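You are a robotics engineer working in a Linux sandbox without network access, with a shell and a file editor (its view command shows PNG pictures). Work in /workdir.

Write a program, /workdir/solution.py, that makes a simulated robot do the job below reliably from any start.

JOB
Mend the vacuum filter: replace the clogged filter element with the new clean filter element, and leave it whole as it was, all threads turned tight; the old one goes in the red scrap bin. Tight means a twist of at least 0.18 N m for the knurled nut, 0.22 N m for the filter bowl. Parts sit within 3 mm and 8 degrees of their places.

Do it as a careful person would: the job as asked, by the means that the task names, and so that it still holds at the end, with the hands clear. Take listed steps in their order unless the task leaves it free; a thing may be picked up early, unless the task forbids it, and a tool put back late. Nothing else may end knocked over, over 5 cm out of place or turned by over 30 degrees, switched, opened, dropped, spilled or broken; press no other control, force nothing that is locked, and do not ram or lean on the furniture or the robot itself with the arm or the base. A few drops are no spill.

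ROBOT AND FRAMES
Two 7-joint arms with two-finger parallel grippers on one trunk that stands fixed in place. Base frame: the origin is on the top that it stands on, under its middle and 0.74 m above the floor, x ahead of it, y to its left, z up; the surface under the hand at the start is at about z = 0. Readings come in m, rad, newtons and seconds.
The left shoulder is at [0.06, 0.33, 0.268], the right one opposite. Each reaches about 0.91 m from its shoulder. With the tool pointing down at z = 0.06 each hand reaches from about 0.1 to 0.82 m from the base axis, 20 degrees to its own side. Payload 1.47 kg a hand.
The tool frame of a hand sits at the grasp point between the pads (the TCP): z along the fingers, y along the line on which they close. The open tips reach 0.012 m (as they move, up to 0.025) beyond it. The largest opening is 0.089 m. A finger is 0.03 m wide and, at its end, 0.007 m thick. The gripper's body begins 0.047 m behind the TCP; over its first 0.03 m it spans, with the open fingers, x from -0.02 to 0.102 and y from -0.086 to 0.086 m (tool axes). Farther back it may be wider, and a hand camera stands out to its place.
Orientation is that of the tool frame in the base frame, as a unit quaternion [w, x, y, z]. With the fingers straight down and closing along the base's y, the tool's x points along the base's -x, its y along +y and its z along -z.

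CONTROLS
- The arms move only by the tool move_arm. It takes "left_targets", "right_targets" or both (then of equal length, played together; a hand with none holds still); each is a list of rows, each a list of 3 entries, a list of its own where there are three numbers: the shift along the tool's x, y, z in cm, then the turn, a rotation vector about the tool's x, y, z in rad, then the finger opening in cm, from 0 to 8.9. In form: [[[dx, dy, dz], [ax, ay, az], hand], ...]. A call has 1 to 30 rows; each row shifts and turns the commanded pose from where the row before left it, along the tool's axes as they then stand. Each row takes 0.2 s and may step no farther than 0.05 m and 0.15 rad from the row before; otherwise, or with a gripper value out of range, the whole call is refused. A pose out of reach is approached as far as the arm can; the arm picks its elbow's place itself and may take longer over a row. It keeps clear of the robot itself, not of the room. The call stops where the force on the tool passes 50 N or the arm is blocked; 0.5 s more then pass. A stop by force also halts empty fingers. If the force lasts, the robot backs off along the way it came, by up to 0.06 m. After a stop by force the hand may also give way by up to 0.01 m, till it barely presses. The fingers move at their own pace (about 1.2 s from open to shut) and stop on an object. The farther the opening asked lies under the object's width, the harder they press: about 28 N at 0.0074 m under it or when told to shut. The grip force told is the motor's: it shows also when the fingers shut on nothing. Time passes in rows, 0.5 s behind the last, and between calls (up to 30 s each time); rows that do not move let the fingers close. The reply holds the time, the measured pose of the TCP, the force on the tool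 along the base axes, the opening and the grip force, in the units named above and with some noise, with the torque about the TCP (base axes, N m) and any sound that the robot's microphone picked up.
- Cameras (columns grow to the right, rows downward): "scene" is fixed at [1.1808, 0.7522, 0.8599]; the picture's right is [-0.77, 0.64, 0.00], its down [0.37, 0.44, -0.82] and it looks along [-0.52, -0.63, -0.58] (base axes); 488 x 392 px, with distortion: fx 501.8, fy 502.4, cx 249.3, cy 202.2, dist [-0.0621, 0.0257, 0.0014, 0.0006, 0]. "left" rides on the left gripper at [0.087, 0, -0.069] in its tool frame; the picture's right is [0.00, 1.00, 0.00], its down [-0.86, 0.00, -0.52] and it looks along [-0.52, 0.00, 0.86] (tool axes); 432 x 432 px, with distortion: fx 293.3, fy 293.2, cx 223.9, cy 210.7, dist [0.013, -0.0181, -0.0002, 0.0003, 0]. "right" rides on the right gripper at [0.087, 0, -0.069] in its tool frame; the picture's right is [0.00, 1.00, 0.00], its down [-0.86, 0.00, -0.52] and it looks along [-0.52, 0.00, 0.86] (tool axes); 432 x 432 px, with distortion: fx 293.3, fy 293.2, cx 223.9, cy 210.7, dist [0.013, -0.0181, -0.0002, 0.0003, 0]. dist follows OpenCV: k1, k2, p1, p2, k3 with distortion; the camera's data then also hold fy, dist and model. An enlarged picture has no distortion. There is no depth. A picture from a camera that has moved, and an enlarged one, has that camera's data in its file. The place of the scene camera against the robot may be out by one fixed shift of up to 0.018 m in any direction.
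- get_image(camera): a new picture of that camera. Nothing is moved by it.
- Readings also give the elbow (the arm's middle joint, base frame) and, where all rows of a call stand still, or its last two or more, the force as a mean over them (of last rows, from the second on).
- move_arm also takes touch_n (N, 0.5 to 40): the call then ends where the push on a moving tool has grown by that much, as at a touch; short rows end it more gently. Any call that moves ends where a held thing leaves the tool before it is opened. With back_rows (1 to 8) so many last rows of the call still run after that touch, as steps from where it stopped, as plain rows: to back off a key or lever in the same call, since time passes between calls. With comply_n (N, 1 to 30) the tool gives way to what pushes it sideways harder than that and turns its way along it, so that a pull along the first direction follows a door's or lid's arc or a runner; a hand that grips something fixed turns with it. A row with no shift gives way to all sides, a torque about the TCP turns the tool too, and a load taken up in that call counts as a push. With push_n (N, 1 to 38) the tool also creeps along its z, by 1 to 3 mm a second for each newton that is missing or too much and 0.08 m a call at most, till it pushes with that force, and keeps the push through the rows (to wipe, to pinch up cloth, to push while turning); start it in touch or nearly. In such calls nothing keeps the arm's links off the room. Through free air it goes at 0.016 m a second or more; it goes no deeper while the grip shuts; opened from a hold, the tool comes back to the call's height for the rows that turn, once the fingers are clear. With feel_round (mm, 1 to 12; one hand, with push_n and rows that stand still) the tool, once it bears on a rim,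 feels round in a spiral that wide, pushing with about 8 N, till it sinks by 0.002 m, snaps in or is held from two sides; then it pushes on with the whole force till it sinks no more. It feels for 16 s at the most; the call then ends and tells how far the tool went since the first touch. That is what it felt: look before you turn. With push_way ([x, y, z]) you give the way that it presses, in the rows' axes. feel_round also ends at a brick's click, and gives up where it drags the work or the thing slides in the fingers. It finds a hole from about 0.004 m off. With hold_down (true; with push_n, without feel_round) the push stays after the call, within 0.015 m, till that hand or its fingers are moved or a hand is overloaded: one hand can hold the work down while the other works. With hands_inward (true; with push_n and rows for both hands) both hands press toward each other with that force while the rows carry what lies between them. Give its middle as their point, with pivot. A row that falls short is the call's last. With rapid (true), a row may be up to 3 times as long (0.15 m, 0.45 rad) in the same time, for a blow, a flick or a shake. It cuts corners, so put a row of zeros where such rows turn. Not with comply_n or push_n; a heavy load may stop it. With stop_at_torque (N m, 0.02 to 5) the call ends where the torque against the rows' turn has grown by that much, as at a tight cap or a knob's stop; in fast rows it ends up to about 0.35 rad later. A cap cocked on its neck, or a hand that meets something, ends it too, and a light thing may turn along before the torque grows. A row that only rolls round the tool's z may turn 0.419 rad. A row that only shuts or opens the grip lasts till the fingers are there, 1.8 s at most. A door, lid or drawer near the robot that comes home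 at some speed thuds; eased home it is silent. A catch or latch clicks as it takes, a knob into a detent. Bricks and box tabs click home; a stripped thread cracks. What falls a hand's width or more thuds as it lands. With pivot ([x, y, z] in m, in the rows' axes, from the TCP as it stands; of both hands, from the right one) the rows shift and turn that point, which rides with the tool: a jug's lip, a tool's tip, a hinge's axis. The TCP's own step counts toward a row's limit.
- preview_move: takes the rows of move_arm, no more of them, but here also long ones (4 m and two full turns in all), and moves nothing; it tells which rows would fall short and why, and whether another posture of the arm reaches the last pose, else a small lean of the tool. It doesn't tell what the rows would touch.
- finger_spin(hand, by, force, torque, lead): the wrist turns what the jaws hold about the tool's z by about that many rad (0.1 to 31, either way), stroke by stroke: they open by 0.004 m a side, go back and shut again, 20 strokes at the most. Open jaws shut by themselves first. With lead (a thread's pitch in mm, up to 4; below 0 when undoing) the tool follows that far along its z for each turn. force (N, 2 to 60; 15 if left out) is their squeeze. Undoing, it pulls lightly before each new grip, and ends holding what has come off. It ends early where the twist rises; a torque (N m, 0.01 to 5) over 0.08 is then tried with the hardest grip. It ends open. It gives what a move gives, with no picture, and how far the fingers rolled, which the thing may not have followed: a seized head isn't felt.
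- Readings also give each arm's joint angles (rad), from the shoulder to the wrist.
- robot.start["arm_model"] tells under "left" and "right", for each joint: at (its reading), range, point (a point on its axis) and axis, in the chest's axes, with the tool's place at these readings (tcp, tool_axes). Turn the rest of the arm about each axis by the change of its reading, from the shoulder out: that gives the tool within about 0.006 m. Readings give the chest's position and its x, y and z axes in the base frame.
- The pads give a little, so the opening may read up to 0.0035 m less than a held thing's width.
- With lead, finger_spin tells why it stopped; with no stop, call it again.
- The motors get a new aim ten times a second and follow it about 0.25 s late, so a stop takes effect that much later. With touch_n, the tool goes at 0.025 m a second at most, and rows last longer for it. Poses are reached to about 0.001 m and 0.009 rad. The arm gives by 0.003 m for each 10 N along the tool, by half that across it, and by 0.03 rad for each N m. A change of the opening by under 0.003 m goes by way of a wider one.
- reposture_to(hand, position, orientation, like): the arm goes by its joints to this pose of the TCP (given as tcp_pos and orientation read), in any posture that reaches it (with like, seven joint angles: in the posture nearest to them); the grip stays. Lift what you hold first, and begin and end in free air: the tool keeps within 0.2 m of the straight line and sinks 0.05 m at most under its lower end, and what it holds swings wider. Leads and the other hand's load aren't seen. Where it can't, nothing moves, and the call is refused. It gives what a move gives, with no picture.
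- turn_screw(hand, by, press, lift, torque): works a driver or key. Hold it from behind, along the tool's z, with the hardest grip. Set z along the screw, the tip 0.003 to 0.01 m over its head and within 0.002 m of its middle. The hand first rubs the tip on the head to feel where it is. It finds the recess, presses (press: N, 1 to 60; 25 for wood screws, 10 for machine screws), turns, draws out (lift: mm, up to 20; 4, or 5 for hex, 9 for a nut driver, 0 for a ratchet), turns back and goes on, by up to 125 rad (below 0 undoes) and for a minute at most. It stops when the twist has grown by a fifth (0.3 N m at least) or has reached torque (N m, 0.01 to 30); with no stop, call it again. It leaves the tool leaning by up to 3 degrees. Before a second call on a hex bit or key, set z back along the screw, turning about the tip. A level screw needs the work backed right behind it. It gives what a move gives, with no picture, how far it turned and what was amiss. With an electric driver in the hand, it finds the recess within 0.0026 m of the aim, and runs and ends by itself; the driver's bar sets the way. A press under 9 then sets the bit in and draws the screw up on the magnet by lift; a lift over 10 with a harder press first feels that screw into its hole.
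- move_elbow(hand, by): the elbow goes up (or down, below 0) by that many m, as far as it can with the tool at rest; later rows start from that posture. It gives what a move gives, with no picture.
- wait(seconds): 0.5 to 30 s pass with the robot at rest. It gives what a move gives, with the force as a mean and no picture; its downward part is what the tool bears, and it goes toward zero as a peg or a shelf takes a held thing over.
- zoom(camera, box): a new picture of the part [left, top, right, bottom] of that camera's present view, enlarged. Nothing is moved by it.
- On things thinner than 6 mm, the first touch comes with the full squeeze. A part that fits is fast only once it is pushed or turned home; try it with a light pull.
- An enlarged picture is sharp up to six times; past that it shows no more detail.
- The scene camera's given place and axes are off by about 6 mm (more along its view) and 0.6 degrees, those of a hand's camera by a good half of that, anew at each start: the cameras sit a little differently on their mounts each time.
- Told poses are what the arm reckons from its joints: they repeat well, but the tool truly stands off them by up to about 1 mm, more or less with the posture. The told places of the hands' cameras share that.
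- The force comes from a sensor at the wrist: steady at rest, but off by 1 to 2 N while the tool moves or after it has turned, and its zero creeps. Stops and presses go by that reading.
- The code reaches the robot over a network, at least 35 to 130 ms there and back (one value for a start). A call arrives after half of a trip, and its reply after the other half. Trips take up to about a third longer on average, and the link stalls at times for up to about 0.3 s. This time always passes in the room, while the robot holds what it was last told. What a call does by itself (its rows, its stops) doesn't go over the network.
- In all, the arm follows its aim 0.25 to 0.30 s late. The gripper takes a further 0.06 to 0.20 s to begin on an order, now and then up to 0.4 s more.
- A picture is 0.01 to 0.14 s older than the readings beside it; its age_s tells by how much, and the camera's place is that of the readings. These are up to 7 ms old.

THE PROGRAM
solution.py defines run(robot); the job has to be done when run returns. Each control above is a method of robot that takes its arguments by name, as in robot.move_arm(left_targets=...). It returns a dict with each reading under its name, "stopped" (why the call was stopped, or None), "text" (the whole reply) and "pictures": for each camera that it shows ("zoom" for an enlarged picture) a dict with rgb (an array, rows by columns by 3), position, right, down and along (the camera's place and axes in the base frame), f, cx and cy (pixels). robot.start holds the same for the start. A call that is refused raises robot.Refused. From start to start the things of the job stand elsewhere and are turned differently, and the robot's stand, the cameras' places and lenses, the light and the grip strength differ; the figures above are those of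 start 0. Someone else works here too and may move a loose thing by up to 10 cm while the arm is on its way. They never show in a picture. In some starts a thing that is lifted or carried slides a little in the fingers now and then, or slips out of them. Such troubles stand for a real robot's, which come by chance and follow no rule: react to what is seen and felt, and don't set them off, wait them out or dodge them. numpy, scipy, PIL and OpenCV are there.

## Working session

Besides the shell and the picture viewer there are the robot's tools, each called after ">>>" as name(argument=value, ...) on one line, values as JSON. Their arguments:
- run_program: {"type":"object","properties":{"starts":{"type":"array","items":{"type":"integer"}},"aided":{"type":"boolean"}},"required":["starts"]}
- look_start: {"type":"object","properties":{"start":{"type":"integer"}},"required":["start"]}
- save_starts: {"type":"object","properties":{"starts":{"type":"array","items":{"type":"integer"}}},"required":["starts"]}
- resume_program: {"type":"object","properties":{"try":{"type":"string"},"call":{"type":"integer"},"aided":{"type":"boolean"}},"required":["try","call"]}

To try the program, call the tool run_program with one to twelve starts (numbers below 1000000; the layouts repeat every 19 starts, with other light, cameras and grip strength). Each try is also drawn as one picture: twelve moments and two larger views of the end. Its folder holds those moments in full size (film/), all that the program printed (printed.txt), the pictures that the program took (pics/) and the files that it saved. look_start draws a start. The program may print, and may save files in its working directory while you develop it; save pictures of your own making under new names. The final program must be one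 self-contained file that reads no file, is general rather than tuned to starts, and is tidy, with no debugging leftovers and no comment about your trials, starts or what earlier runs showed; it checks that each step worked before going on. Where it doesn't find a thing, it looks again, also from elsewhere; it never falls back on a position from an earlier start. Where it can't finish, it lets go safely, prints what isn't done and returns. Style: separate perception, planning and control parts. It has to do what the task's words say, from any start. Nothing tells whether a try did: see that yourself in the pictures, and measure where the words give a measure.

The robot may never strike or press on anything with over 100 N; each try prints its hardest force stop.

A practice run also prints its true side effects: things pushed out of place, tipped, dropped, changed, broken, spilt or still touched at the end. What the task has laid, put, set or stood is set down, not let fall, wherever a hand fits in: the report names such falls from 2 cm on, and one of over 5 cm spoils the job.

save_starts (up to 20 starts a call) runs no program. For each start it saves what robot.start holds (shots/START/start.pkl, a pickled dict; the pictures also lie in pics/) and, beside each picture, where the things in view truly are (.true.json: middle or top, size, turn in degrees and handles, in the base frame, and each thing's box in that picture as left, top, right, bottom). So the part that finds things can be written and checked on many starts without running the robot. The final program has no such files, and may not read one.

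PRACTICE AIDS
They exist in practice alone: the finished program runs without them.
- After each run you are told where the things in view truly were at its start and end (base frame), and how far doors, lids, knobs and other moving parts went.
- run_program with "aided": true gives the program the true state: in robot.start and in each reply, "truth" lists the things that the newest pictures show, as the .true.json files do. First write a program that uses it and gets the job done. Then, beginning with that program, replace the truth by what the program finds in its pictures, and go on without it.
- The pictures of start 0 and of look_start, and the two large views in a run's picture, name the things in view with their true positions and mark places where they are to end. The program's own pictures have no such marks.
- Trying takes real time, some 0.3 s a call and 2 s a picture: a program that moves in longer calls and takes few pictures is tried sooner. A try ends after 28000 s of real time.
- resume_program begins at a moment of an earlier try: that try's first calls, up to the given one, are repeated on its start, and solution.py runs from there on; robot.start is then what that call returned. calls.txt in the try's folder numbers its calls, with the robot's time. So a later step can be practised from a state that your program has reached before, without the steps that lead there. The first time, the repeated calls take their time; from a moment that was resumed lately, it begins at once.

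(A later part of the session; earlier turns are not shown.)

>>> run_program(starts=[360])

```text
start 360: the program ran to its end; ended at 447 s after 243 calls; force stops 0; side effects: none; picture: runs/052_start360/film.png
truly, at the start (base frame, m): clean filter element middle [0.47, -0.062, 0.028], turned -159.0 degrees; baffle cap middle [0.58, -0.04, 0.1], turned 180.0 degrees; knurled nut middle [0.58, -0.04, 0.114], turned 180.0 degrees; filter bowl middle [0.58, -0.04, 0.088], turned 180.0 degrees; clogged filter element middle [0.58, -0.04, 0.07], turned -180.0 degrees; red scrap bin top [0.861, 0.05, 0.003], turned 163.0 degrees; leaflet middle [0.629, -0.257, 0.133], turned -169.0 degrees
truly, at the end (base frame, m): clean filter element middle [0.47, -0.062, 0.028], turned -159.0 degrees; knurled nut middle [0.579, 0.101, 0.008], turned 164.0 degrees; filter bowl middle [0.45, 0.08, 0.046], turned -46.0 degrees; clogged filter element middle [0.851, 0.058, 0.035], turned 111.0 degrees; red scrap bin top [0.859, 0.051, 0.003], turned 163.0 degrees; red scrap bin middle [0.863, 0.064, 0.038], turned 163.0 degrees
!! set_down the clogged element slipped out of the fingers
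!! pick_up the clogged element is out of reach
!! pick_up the clogged element is out of reach
!! pick_up the clogged element is out of reach
!! pick_up the clogged element is out of reach
!! pick_up the clogged element is out of reach
!! pick_up the clogged element is out of reach
!! pick_up the clogged element is out of reach
Stopped because the clogged element is out of reach. Not done: put the clogged element in the bin; fit the clean element; fit the baffle cap; fit the knurled nut; fit the filter bowl; take the hand away.
```

```bash
cd /workdir; ls; ls dev; ls runs | tail -30; cat dev/l.sh; cat dev/build.sh; wc -l src/*
```

```text
__pycache__
dev
pics
runs
shots
solution.py
src
start0
abuse.py
build.sh
c1.py
c10.py
c2.py
c3.py
c4.py
c5.py
c6.py
c7.py
c8.py
c9.py
cfg.py
cont.py
data.py
drops.py
e1.py
e2.py
e3.py
e4.py
e40.py
e41.py
e42.py
e43.py
e44.py
e45.py
e46.py
e47.py
e48.py
e49.py
e5.py
e50.py
e6.py
ed.py
final_v7.py
fits.py
fr.py
hs.py
l.sh
lg.sh
lib0.py
lib1.py
m.png
m0.png
m1.png
m2.png
m3.png
m4.png
mk.sh
mont.py
p1.py
p312.py
pics.py
probe1.py
probe2.py
res.py
show.py
slides.py
slips.py
sol.py
src_v1
src_v2
src_v3
src_v4
src_v5
src_v6
src_v7
state.py
states
t1.py
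t10.py
t11.py
t12.py
t13.py
t14.py
t15.py
t16.py
t17.py
t18.py
t19.py
t2.py
t20.py
t21.py
t22.py
t23.py
t24.py
t25.py
t26.py
t27.py
t28.py
t29.py
t3.py
t4.py
t5.py
t6.py
t7.py
t8.py
t9.py
tq.py
wrap.py
049_start323
049_start324
049_start325
049_start326
049_start327
049_start330
049_start331
049_start332
049_start335
049_start336
050_start342
050_start343
050_start344
050_start345
050_start346
050_start347
050_start348
050_start349
050_start350
051_start351
051_start352
051_start353
051_start354
051_start355
051_start356
051_start357
051_start358
051_start359
051_start360
052_start360
#!/bin/bash
# l.sh RUN FROM TO
sed -n "$2,$3p" /workdir/runs/*$1/log.txt | grep -v -E "^ +[0-9]+ (zoom|get_image)|>> straighten" | sed "s/{'hand.*like[^}]*}//; s/move_arm/mv/; s/.stops so far.*//; s/.hardest press.*//; s/'//g; s/  */ /g; s/\[ /[/g" | cut -c1-${W:-230}
#!/bin/bash
cd /workdir; cat src/*.py > solution.py; for f in "$@"; do cat dev/$f.py >> solution.py; done; python3 -m py_compile solution.py && wc -l solution.py
   58 src/00_head.py
  166 src/05_shapes.py
  196 src/10_coarse.py
  215 src/12_fine.py
  389 src/20_planning.py
  225 src/30_control.py
  582 src/40_job.py
 1831 total
```

```bash
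cd /workdir; cat src/00_head.py src/40_job.py
```

```text
"""Mend the vacuum filter: bowl, nut and cap off, elements changed, all put back and turned tight.

The file has four parts: the shapes of things, perception, planning and control.
Lengths are in metres and angles in radians, in the base frame unless said otherwise.
"""
from contextlib import suppress
from dataclasses import dataclass, replace
from functools import cached_property, partial
from itertools import chain, combinations, groupby, product

import cv2
import numpy as np
from scipy import ndimage
from scipy.spatial.transform import Rotation

UP = np.array([0.0, 0.0, 1.0])


def at(point, z):
    """The point at height z over or under the given one."""
    return np.array([point[0], point[1], z], float)


def unit(v):
    return v / np.maximum(np.linalg.norm(v, axis=-1, keepdims=True), 1e-12)


def heading(angle):
    return np.stack([np.cos(angle), np.sin(angle), np.zeros_like(angle)], -1)


def about_z(angle):
    return Rotation.from_rotvec(angle * UP).as_matrix()


def wrapped(angle):
    return (angle + np.pi) % (2 * np.pi) - np.pi


def apart(a, b):
    """Level distance between points."""
    return np.linalg.norm(np.asarray(a)[..., :2] - np.asarray(b)[..., :2], axis=-1)


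def grid(centre, reach, step):
    """A square of points on the table, indexed by x, then y."""
    ticks = np.arange(-round(reach / step), round(reach / step) + 1) * step
    x, y = np.meshgrid(centre[0] + ticks, centre[1] + ticks, indexing="ij")
    return np.stack([x, y, np.zeros_like(x)], -1)


def best_first(options):
    """Pairs of a merit and a choice, sorted."""
    return sorted(options, key=lambda option: -option[0])


def best_of(options):
    return best_first(options)[0]


STROKE = 5.4    # turn of the wrist between two grips on a thread
TRIES = 8       # at one step


class Job:
    """The steps of the repair. The main arm does them; the other helps where that one cannot reach."""

    def __init__(self, robot):
        self.arms = {side: Arm(robot, side) for side in SHOULDERS}
        self.scene = View(robot.start["pictures"]["scene"])
        balance([self.scene])
        self.troubles = Trouble, robot.Refused
        self.arm = self.main = self.bench = None
        self.balked, self.visited = [], []

    # ---- getting about

    def use(self, side):
        """Work with that arm from now on, while the other stands clear."""
        other = self.arms[OTHER[side]]
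        if not other.parked:
            if other is self.arm:
                self.travel(other.way_up()[0])
            other.park()
        self.arm = self.arms[side]
        if self.arm.parked:
            self.arm.unpark()
        return self.arm

    def way_to(self, goal):
        return self.bench.route(self.arm.side, self.arm.pose, goal, self.arm.balls(), bool(self.arm.part))

    def travel(self, goal):
        self.arm.fly(*self.way_to(goal))
        self.arm.raise_elbow(0.05)

    def over(self, pose):
        """The pose raised above the filter if near it, else above all loose things; a load in the open only a little."""
        arm, bench = self.arm, self.bench
        if apart(pose.pos, bench.stud) < 0.07:
            height = bench.filter_top() + 0.014
        elif arm.part and bench.from_bin(pose.pos) > 0 and bench.room(arm.side, pose, arm.balls()) > 0.008:
            height = 0.017
        else:
            height = 0.1
        return pose.at(max(pose.pos[2], height - lowest(pose, arm.balls())))

    def straighten(self):
        """Bring a contorted arm back to its usual posture, from the first of a few raised poses that allows it."""
        arm = self.arm
        for z in (0.29, 0.24, 0.19):
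            if arm.is_contorted() and z > arm.place[2] and arm.can_go(arm.pose.at(z)):
                arm.fly(arm.pose.at(z))
        place = self.bench.lookout(arm.side, arm.place)
        way = bearing(arm.side, place)
        for start in (arm.pose, replace(arm.pose, tilt=0.0), Pose(place, way + arm.swing), Pose(place, way)):
            if arm.is_contorted() and arm.can_go(start):
                arm.move(start)
                with suppress(arm.robot.Refused):
                    arm.reposture(Pose(place, way + np.clip(arm.swing, SWINGS[0], SWINGS[-1])))

    def withdraw(self):
        """Lift the hand clear. If it is empty, straighten the arm as well."""
        self.arm.fly(self.over(self.arm.pose))
        if not self.arm.part:
            self.straighten()

    def lift(self, part, lie):
        """Take up the gripped part, gently at first in case it is caught."""
        arm = self.arm
        arm.take(part, lie)
        if arm.move(arm.pose.moved(0.008 * UP), step=0.004, touch_n=12, loaded=True):
            arm.open(passing_gap(part))
            raise Lost(part, "is caught")
        self.withdraw()

    def reachable(self, options):
        """The best of the options that the arm can get to and has not been balked at, or None."""
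        for merit, pose in options[:100]:
            balked = any(apart(pose.pos, old.pos) < 0.02 and np.allclose(pose.axes, old.axes, atol=0.4) for old in self.balked)
            if not balked and self.arm.can_go(*self.way_to(self.over(pose)), pose):
                return merit, pose
        return None

    def choose_arm(self, first, plan, margin, what, enough=1.0):
        """An arm and its best reachable option of the plan: the first arm, unless the other's is better by the margin."""
        chosen = None
        for side in (first, OTHER[first]):
            options = [option for option in plan(side) if not chosen or option[0] > chosen[1][0] + margin]
            option = options and self.use(side) and self.reachable(options)
            chosen = (side, option) if option else chosen
            if option and option[0] > enough:
                break
        if not chosen:
            self.balked = []
            raise Trouble(f"{what} is out of reach")
        return chosen

    def approach(self, options, what):
        """Go over the best reachable pose, and give that pose."""
        option = self.reachable(options)
        if not option:
            self.balked = []
            raise Trouble(f"{what} is out of reach")
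        self.travel(self.over(option[1]))
        return option[1]

    # ---- finding things

    def turn_round(self, place, swings=(-2.1, 0.0, 2.1)):
        """Stop at the place with each of the swings in turn."""
        arm = self.arm
        if not arm.part:
            arm.gap = WIDE_OPEN
        for swing in sorted(swings, reverse=bool(arm.swing > 0)):
            self.travel(Pose(place, bearing(arm.side, place) + swing))
            yield arm

    def look_over(self, point):
        """Wide views from over the point, with the parts whose places are known blanked out."""
        known = [lie.skin(part, 0.004) for part, lie in self.bench.loose.items()]
        return [arm.picture(known) for arm in self.turn_round(self.bench.lookout(self.arm.side, point))]

    def look_about(self, point):
        """Sets of wide views: twice from over the point, then from places round it."""
        places = [self.bench.lookout(self.arm.side, point)] * 2
        for out, way in product((0.25, 0.5), heading(np.arange(6) * np.pi / 3)):
            place = self.bench.lookout(self.arm.side, point + out * way)
            if apart(places, place).min() > 0.12:
                places.append(place)
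        return map(self.look_over, places)

    def first_views(self):
        """Wide views from both hands, turned round high over the table."""
        views = []
        for arm in self.arms.values():
            own = [arm.picture()]
            with suppress(*self.troubles):
                for swing in np.copysign(2.1, arm.swing) * np.array([1, -1, 0]):
                    arm.reposture(Pose(arm.home, bearing(arm.side, arm.home) + swing))
                    own.append(arm.picture())
            arm.gains = arm.gains * balance(own)
            views += own
        return views

    def survey(self):
        """Find the filter and the bin, and choose the main arm. The hand stays high until the filter is certain."""
        views = self.bench.views if self.bench else self.first_views()
        places = find_filter([self.scene, *views]) + find_filter([self.scene]) + list(0.4 * heading(np.array([0, 0.6, -0.6])))
        place = min(places, key=lambda place: sum(apart(place, old) < 0.03 for old in self.visited))
        self.visited.append(place)
        self.bench = Bench(views, place)
        self.main = self.use(self.bench.handiest_side(self.scene.eye)).side
        views += self.look_over(place)
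        stud = min(find_filter(views[-3:]) or [place], key=lambda found: apart(found, place))
        if apart(stud, place) > 0.06:
            raise Trouble("the filter is not in sight")
        self.bench = bench = Bench(views, self.calibrate(stud, self.bench.lookout(self.main, stud), 0.003))
        bench.stud = self.calibrate(bench.stud, at(bench.stud, bench.filter_top() + 0.03), 0.0012)
        if not bench.bin:
            views = views + self.seek_bin(bench.stud)
            self.bench = Bench(views, bench.stud, bench.bin)
        self.bench.lose(NEW, bench.stud)

    def calibrate(self, stud, place, tolerance):
        """Look at the nut from all sides: that tells how the camera sits on the hand, and gives the filter's axis."""
        guess, rows, seen = Lie(at(stud, NUT.seat), UP), [], []
        for swings in ((-2.1, 0.0, 2.1), (-2.6, -1.0, 1.0)):
            for arm in self.turn_round(place, swings):
                match, lie = fit_near(arm.close_up(guess.skin(NUT), 0.02), NUT, guess, 0.02, 0.007)
                if match > 0.45:
                    rows.append(np.c_[np.eye(3)[:, :2], -arm.axes])
                    seen.append(lie.foot - NUT.seat * UP)
            for chosen in combinations(range(len(seen)), 3):
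                left, right = np.vstack([rows[i] for i in chosen]), np.concatenate([seen[i] for i in chosen])
                answer, _, _, spread = np.linalg.lstsq(left, right, rcond=None)
                if abs(left @ answer - right).max() < tolerance and spread.min() > 1 and abs(answer[2:]).max() < 0.02:
                    arm.eye_shift = arm.eye_shift + answer[2:]
                    return at(answer, 0)
        raise Trouble("the filter is not in sight")

    def seek_bin(self, near):
        """Find the bin anew. Gives the views that show it."""
        for views in self.look_about(near):
            found = find_bin(views)
            if found:
                self.bench.put_bin(found, views)
                return views
        raise Trouble("the scrap bin is not in sight")

    def examine(self, part, middle):
        """Look from three sides at a place where the part may be. Gives the best match and lie."""
        arm, bench = self.arm, self.bench
        place = bench.lookout(arm.side, middle)
        poses = {swing: Pose(place, bearing(arm.side, place) + swing) for swing in SWINGS[1:-1]}
        swings = [swing for swing, pose in poses.items() if arm.would_see(pose, middle)]
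        if not swings:
            return 0.0, None
        low = min(middle[2] + 0.16, place[2])
        room = min(bench.room(arm.side, pose.at(low), hand_balls(WIDE_OPEN)) for pose in poses.values())
        if apart(place, middle) < 0.02 and room > 0.008:
            place = at(place, low)
        views = [arm.close_up(middle[None], 0.02 + np.hypot(part.radius, 0.7 * part.height))
                 for arm in self.turn_round(place, {swings[0], swings[len(swings) // 2], swings[-1]})]
        match, lie = fit_anyhow(views, part, middle, bench.floor(part, middle))
        return match * bench.is_free(part, lie), lie

    def locate(self, part, hints=()):
        """Find a lost part: at the hinted places, else wherever a look about suggests."""
        bench, tried = self.bench, []
        self.use(self.main)
        for places in chain([hints], (bench.suspects(views, part, tried) for views in self.look_about(bench.lost[part]))):
            fits = [(0.0, None)]
            for place in places:
                tried.append(place)
                fits.append(self.examine(part, place))
                if fits[-1][0] > 0.9 * part.clear_match:
                    break
            match, lie = best_of(fits)
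            if convincing(part, match):
                bench.note(part, lie)
                return
        raise Trouble(f"the {part.name} is not to be found")

    def look_again(self, part, middle):
        """See how a part has come to rest that was let go there."""
        self.bench.lose(part, middle)
        self.locate(part, [middle])

    def find_spare(self):
        if NEW in self.bench.lost:
            self.locate(NEW, self.bench.suspects(self.bench.views, NEW))

    def see_fitted(self, part, expected, needed=False):
        """Height of the part's foot on the filter; the expected one if the picture does not tell and need not."""
        stud = self.bench.stud
        view = self.arm.close_up(Lie(at(stud, part.seat + 0.004), UP).skin(part), 0.01)
        match, lie = fit_on_stud(view, part, stud, expected)
        if needed and not convincing(part, match):
            raise Lost(part, "is not on the filter")
        return lie.foot[2] if convincing(part, match) else expected

    def see_loose(self, part, reach):
        """Make sure that the part lies where it is thought to. Gives how far off the main arm's camera finds it."""
        old, exact = self.bench.loose[part], self.arm.side == self.main
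        raised = old.bottom(part) > 0.001
        reach, unsure = (reach, 0.004 * raised) if exact else (0.014, 0.007)
        match, lie = fit_near(self.arm.close_up(old.skin(part), reach + 0.004), part, old, reach, unsure)
        if not convincing(part, match):
            raise Lost(part, "is not where it was")
        shift = (lie.middle(part) - old.middle(part)) * [exact, exact, exact and raised]
        self.bench.loose[part] = old.moved(shift)
        return shift

    def see_held(self):
        """Measure how the part now sits in the main arm's fingers. True if the picture tells."""
        arm = self.arm
        if arm.side != self.main:
            return False
        match, lie = fit_held(arm.close_up(arm.held().skin(arm.part), 0.01), arm.part, arm.held(), arm.axes)
        if convincing(arm.part, match):
            arm.take(arm.part, lie)
        return convincing(arm.part, match)

    # ---- on the table

    def drag(self, part, pose, gap, shift):
        """Draw a lying part along the table."""
        arm = self.arm
        arm.gap = gap
        self.travel(self.over(pose))
        self.see_loose(part, 0.006)
        arm.lower(pose.pos[2], 2)
        arm.open(min(gap, part.height - 0.004))
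        arm.move(arm.pose.moved(shift + 0.001 * UP), step=0.005, touch_n=6)
        arm.open(gap)
        self.withdraw()
        self.look_again(part, self.bench.loose[part].middle(part) + shift)

    def make_room(self, part):
        """Drag a loose part into the open if the fingers cannot get round it where it lies."""
        bench, plans = self.bench, []
        balked = any(apart(pose.pos, bench.loose[part].middle(part)) < 0.035 for pose in self.balked)
        for by_ends in {False, part.short}:
            shift = bench.way_out(self.main, part, 0.02 if balked else 0.006, by_ends)
            options, gap = bench.drag_poses(self.main, part, by_ends)
            option = shift is not None and self.use(self.main) and self.reachable(options)
            if option:
                merit, pose = option
                plans.append((merit, (pose, gap, shift)))
        if plans:
            self.drag(part, *best_of(plans)[1])

    def pick_up(self, part, taker, tilt):
        """Take a loose part, with the taker's hand if that can get at it."""
        bench = self.bench
        self.make_room(part)
        side, option = self.choose_arm(taker, lambda side: bench.grip_poses(
            side, part, tilt * (side == taker), 2.4 if part.pitch else self.arms[side].swing), 0.028, f"the {part.name}")
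        arm = self.use(side)
        arm.gap = passing_gap(part)
        pose = self.approach([option], f"the {part.name}")
        self.balked.append(pose)    # until the grip has worked
        pose = pose.moved(self.see_loose(part, 0.02))
        arm.move(pose.at(arm.pose.pos[2]))
        if arm.lower(pose.pos[2]) and arm.place[2] > pose.pos[2] + 0.002 + 0.1 * part.height:
            self.see_loose(part, 0.006)
            raise Trouble(f"the fingers do not get round the {part.name}")
        pose = pose.moved(self.see_loose(part, 0.006))
        if np.linalg.norm(pose.pos - arm.place) > 0.001:
            arm.move(arm.pose.moved(pose.pos - arm.place), step=0.005, touch_n=4)
        arm.shut(part)
        self.balked.pop()
        self.lift(part, bench.loose.pop(part))

    def set_down(self, pose, gap):
        """Lower the held part until it touches, and let go."""
        arm, part = self.arm, self.arm.part
        arm.touch_down(arm.held().bottom(part), 0.006 + 0.5 * part.height, 3)
        lie = arm.held()
        if lie.bottom(part) > 0.02:
            self.balked.append(pose)
            raise Trouble(f"something is in the way of the {part.name}")
        self.bench.note(part, rested(part, lie))
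        arm.open(gap)
        self.withdraw()

    def put_aside(self, taker):
        """Put the held part on a free spot of the table, as nearly upright as the grip allows."""
        arm, part = self.arm, self.arm.part
        pose = self.approach(self.bench.resting_poses(arm.side, taker, part, arm.grip, arm.swing), "every free spot")
        self.see_held()
        tilt, _ = resting_tilt(arm.grip)
        if 0.05 < abs(tilt - pose.tilt) < 0.5:
            arm.move(pose_with(arm.grip.middle(part), arm.held().middle(part) + 0.015 * UP, pose.yaw, tilt))
        self.set_down(pose, passing_gap(part))

    def put_down_for(self, taker):
        """Put the held part down for a new grip, and see how it has come to rest."""
        part = self.arm.part
        self.put_aside(taker)
        self.look_again(part, self.bench.loose[part].middle(part))

    def fetch(self, part, side, tilt):
        """Get the part into that hand, upright at that tilt, by way of the table as often as it takes."""
        for _ in range(6):
            if not self.arm.part:
                self.pick_up(part, side, tilt)
            if self.arm.side == side and not regrips(part, self.arm.grip, tilt):
                return
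            self.put_down_for(side)
        raise Trouble(f"the {part.name} cannot be got upright")

    def put_in_bin(self):
        arm, bench = self.arm, self.bench
        option = self.reachable(bench.bin_poses(arm.side, arm.grip, upright_tilt(arm.grip) + np.array([0, -0.12, 0.12])))
        if not option:
            self.put_aside(self.main)
            raise Trouble("the scrap bin is out of reach")
        self.travel(self.over(option[1]))
        if not bin_is_there(arm.picture(), bench.bin):
            expected = bench.bin[0]
            self.seek_bin(expected)
            if apart(expected, bench.bin[0]) > 0.015:
                raise Trouble("the scrap bin has been moved")
            self.travel(self.over(option[1]))
        self.see_held()
        self.set_down(option[1], 2 * OLD.radius + 0.01)
        if not bin_is_filled(arm.picture(), bench.bin):
            raise Lost(OLD, "is not in the bin")

    # ---- on the filter

    def grip_pose(self, part, foot_z, yaw, tilt=0.0):
        return pose_with(PAD * UP, at(self.bench.stud, foot_z + part.hold), yaw, tilt)

    def middle_yaw(self):
        """The yaw over the filter at which the wrist is in the middle of its range."""
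        arm = self.arm
        return bearing(arm.side, self.bench.stud) + arm.swing - 1.06 * arm.wrist

    def regrip(self, part, way, expected):
        """Open, wind the wrist back for a stroke that way (+1 undoes), and grip again. Gives the part's height."""
        arm = self.arm
        if arm.gap < 2 * part.radius:
            arm.open(2 * part.radius + 0.011)
        arm.raise_elbow(0.11)
        arm.move(Pose(at(self.bench.stud, arm.pose.pos[2]), self.middle_yaw() - way * STROKE / 2))
        foot_z = self.see_fitted(part, expected)
        pose = self.grip_pose(part, foot_z, arm.pose.yaw)
        if abs(pose.pos[2] - arm.pose.pos[2]) > 0.0012:
            arm.move(pose)
        arm.shut(part)
        return foot_z

    def unscrew(self, part, foot_z):
        """Turn the part off under a light pull, until it follows a lift. Gives how it then lies."""
        arm, stud = self.arm, self.bench.stud
        lead = part.pitch * STROKE / (2 * np.pi)
        heights = []
        for _ in range(16):
            heights.append(self.regrip(part, 1, foot_z))
            if len(heights) > 2 and heights[-1] - heights[-3] < 0.6 * lead and heights[-1] < part.seat + part.travel / 2:
                arm.finger_spin(by=-2.0, lead=-1000 * part.pitch)
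                heights = []
                continue
            start, foot_z = arm.pose, heights[-1] + lead
            slow = [start.screwed(stud, turn, 0) for turn in np.arange(0.06, 0.5, 0.06)] if len(heights) == 1 else []
            end = start.screwed(stud, STROKE, lead)
            arm.move(*slow, (slow or [start])[-1].moved(0.0015 * UP), end.moved(0.0015 * UP), loaded=True)
            if foot_z > part.seat + 0.7 * part.travel:
                if not arm.move(end.moved(0.0065 * UP), step=0.0025, touch_n=4, loaded=True):
                    return Lie(at(arm.place, arm.place[2] - start.pos[2] + heights[-1]), UP)
            arm.move(end, loaded=True)
        raise Trouble(f"the {part.name} does not come off its thread")

    def take_off(self, part, tilt=0.0):
        """Lift the topmost part off the filter."""
        arm, bench = self.use(self.main), self.bench
        arm.gap = passing_gap(part)
        pose = self.approach(bench.stud_poses(arm.side, PAD * UP, part.seat + part.hold, arm.balls(), tilt,
                                              -2.4 if part.pitch else arm.swing), "the filter")
        foot_z = self.see_fitted(part, part.seat)
        z = pose.pos[2] + foot_z - part.seat
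        if arm.lower(z, 6) and arm.place[2] > z + 0.003:
            raise Lost(part, "is in the way of the fingers")
        if part.pitch:
            lie = self.unscrew(part, foot_z)
        else:
            lie = Lie(at(bench.stud, foot_z), UP)
            arm.shut(part)
        bench.fitted.remove(part)
        self.lift(part, lie)

    def put_on(self):
        """Bring the held part down over the stud until it rests on its seat or on the start of its thread."""
        arm, bench, part = self.arm, self.bench, self.arm.part
        entry, rest = bench.filter_top(), part.seat + part.travel
        yaw = self.approach(bench.stud_poses(arm.side, arm.grip.foot, rest, arm.balls(), upright_tilt(arm.grip),
                                             2.4 if part.pitch else arm.swing), "the filter").yaw
        self.see_held()
        if regrips(part, arm.grip, 0.0):
            raise Trouble(f"the {part.name} has slid in the fingers")
        arm.move(pose_with(arm.grip.foot, at(bench.stud, entry + 0.006), yaw, upright_tilt(arm.grip)))
        arm.touch_down(entry + 0.006 - rest, 0.007, 5 if part.pitch else 8)
        seen = arm.held().foot[2] > rest + 0.0012 and self.see_held()
        if seen and arm.held().foot[2] > rest + 0.0012 and apart(arm.held().foot, bench.stud) < 0.003:
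            arm.move(push_n=8, feel_round=3, loaded=True)
            self.see_held()
        if arm.held().foot[2] > rest + 0.0015:
            raise Trouble(f"the {part.name} does not go on")
        bench.fitted.append(part)
        arm.part = None

    def wind_up(self, part):
        """Turn on in small steps from a fresh grip. True if the part bears well over the twist asked for."""
        arm = self.arm
        rest, twists = arm.read("torque")[2], [0.0]
        for _ in range(18):
            turn = 0.04 if twists[-1] > 1.3 * part.tight else 0.1
            arm.move(arm.pose.screwed(self.bench.stud, -turn, 0), loaded=True)
            twists.append(arm.read("torque")[2] - rest)
            if twists[-1] > 2 * part.tight or min(twists[-8:]) > 1.3 * part.tight:
                return True
            if len(twists) > 4 and max(twists[-5:]) < 0.8 * part.tight:
                return False
        arm.finger_spin(by=2.0, torque=1.5 * part.tight, lead=1000 * part.pitch)
        return "torque asked for" in (arm.reading["stopped"] or "")

    def screw_down(self, part):
        """Turn the gripped part down its thread until it is seated and tight."""
        arm, stud = self.arm, self.bench.stud
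        lead, high = part.pitch / (2 * np.pi), part.travel
        start = arm.pose.moved(-0.0004 * UP)
        for _ in range(14):
            turn = self.middle_yaw() - STROKE / 2 - start.yaw
            shares = np.linspace(0, 1, int(abs(turn) / (0.14 if start.tilt else 0.41)) + 2)
            stopped = arm.move(*(start.screwed(stud, s * turn, s * np.clip(-high, lead * turn, 0)) for s in shares),
                               loaded=True, stop_at_torque=0.25)
            high = self.regrip(part, -1, part.seat + high + lead * (arm.pose.yaw - start.yaw)) - part.seat
            if stopped and high > 0.003:
                raise Trouble(f"the {part.name} binds above its seat")
            if (stopped or high < 0.0002) and self.wind_up(part):
                return
            start = arm.pose
        raise Trouble(f"the {part.name} does not get tight")

    # ---- whole steps; each can be taken up again after a trouble

    def remove(self, part):
        if part in self.bench.fitted:
            self.take_off(part)
        elif part in self.bench.loose and apart(self.bench.loose[part].middle(part), self.bench.stud) < 0.09:
            self.pick_up(part, self.main, 0.0)
        if self.arm.part:
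            self.put_aside(self.main)

    def scrap(self):
        if self.bench.is_scrapped():
            return
        if not self.arm.part:
            side, (_, pose) = self.choose_arm(self.main, self.bench.scrap_poses, 0.006, "the scrap bin", enough=0.0)
            if OLD in self.bench.fitted:
                self.take_off(OLD, pose.tilt * (side == self.main))
            self.fetch(OLD, side, pose.tilt)
        self.put_in_bin()

    def install(self, part):
        if self.arm.part:
            self.put_down_for(self.main)
        if part in self.bench.fitted:
            self.take_off(part)
        self.fetch(part, self.main, 0.0)
        self.put_on()
        if part.pitch:
            self.screw_down(part)
        self.arm.open(passing_gap(part))
        self.withdraw()
        if not part.pitch and self.see_fitted(part, part.seat, needed=True) > part.seat + 0.0025:
            raise Lost(part, "is not down on its seat")

    def let_go(self):
        """Get the hand clear; fingers that hold no loose part open first."""
        arm = self.arm
        if not arm.part and arm.read("finger_force") > 3:
            arm.open(min(float(arm.read("finger_gap")) + 0.015, WIDE_OPEN))
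        self.withdraw()
        self.straighten()

    def stand_clear(self):
        if self.arm.part:
            self.put_aside(self.arm.side)
        self.travel(Pose(self.bench.lookout(self.arm.side, self.arm.place), self.arm.pose.yaw))

    def steps(self):
        return [("find the filter and the scrap bin", self.survey), ("find the clean element", self.find_spare),
                *((f"take off the {part.name}", partial(self.remove, part)) for part in (BOWL, NUT, CAP)),
                ("put the clogged element in the bin", self.scrap),
                *((f"fit the {part.name}", partial(self.install, part)) for part in (NEW, CAP, NUT, BOWL)),
                ("take the hand away", self.stand_clear)]

    def attempt(self, step):
        """Do a step. After a trouble, get clear, find what was lost and take the step up again."""
        for tries in range(1, TRIES + 1):
            try:
                if tries > 1 and self.arm:
                    self.let_go()
                    for part in list(self.bench.lost):
                        self.locate(part)
                return step()
            except self.troubles as trouble:
                if isinstance(trouble, Lost):
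                    self.bench.lose(trouble.part, self.arm.place if trouble.near is None else trouble.near)
                if tries == TRIES:
                    raise

    def give_up(self):
        """Put down what is held, on a free spot or else just where the hand is, and get clear."""
        with suppress(*self.troubles):
            self.let_go()
            self.stand_clear()
        if self.arm.part:
            with suppress(*self.troubles):
                self.arm.lower(0.0, 3)
                self.arm.open(passing_gap(self.arm.part))
                self.withdraw()


def run(robot):
    job = Job(robot)
    steps = job.steps()
    for done, (_, step) in enumerate(steps):
        try:
            job.attempt(step)
        except job.troubles as trouble:
            if job.arm:
                job.give_up()
            print(f"Stopped because {trouble}. Not done: {'; '.join(name for name, _ in steps[done:])}.")
            return
    print("The element is changed, nut and bowl are tight, and the old element is in the bin.")
```

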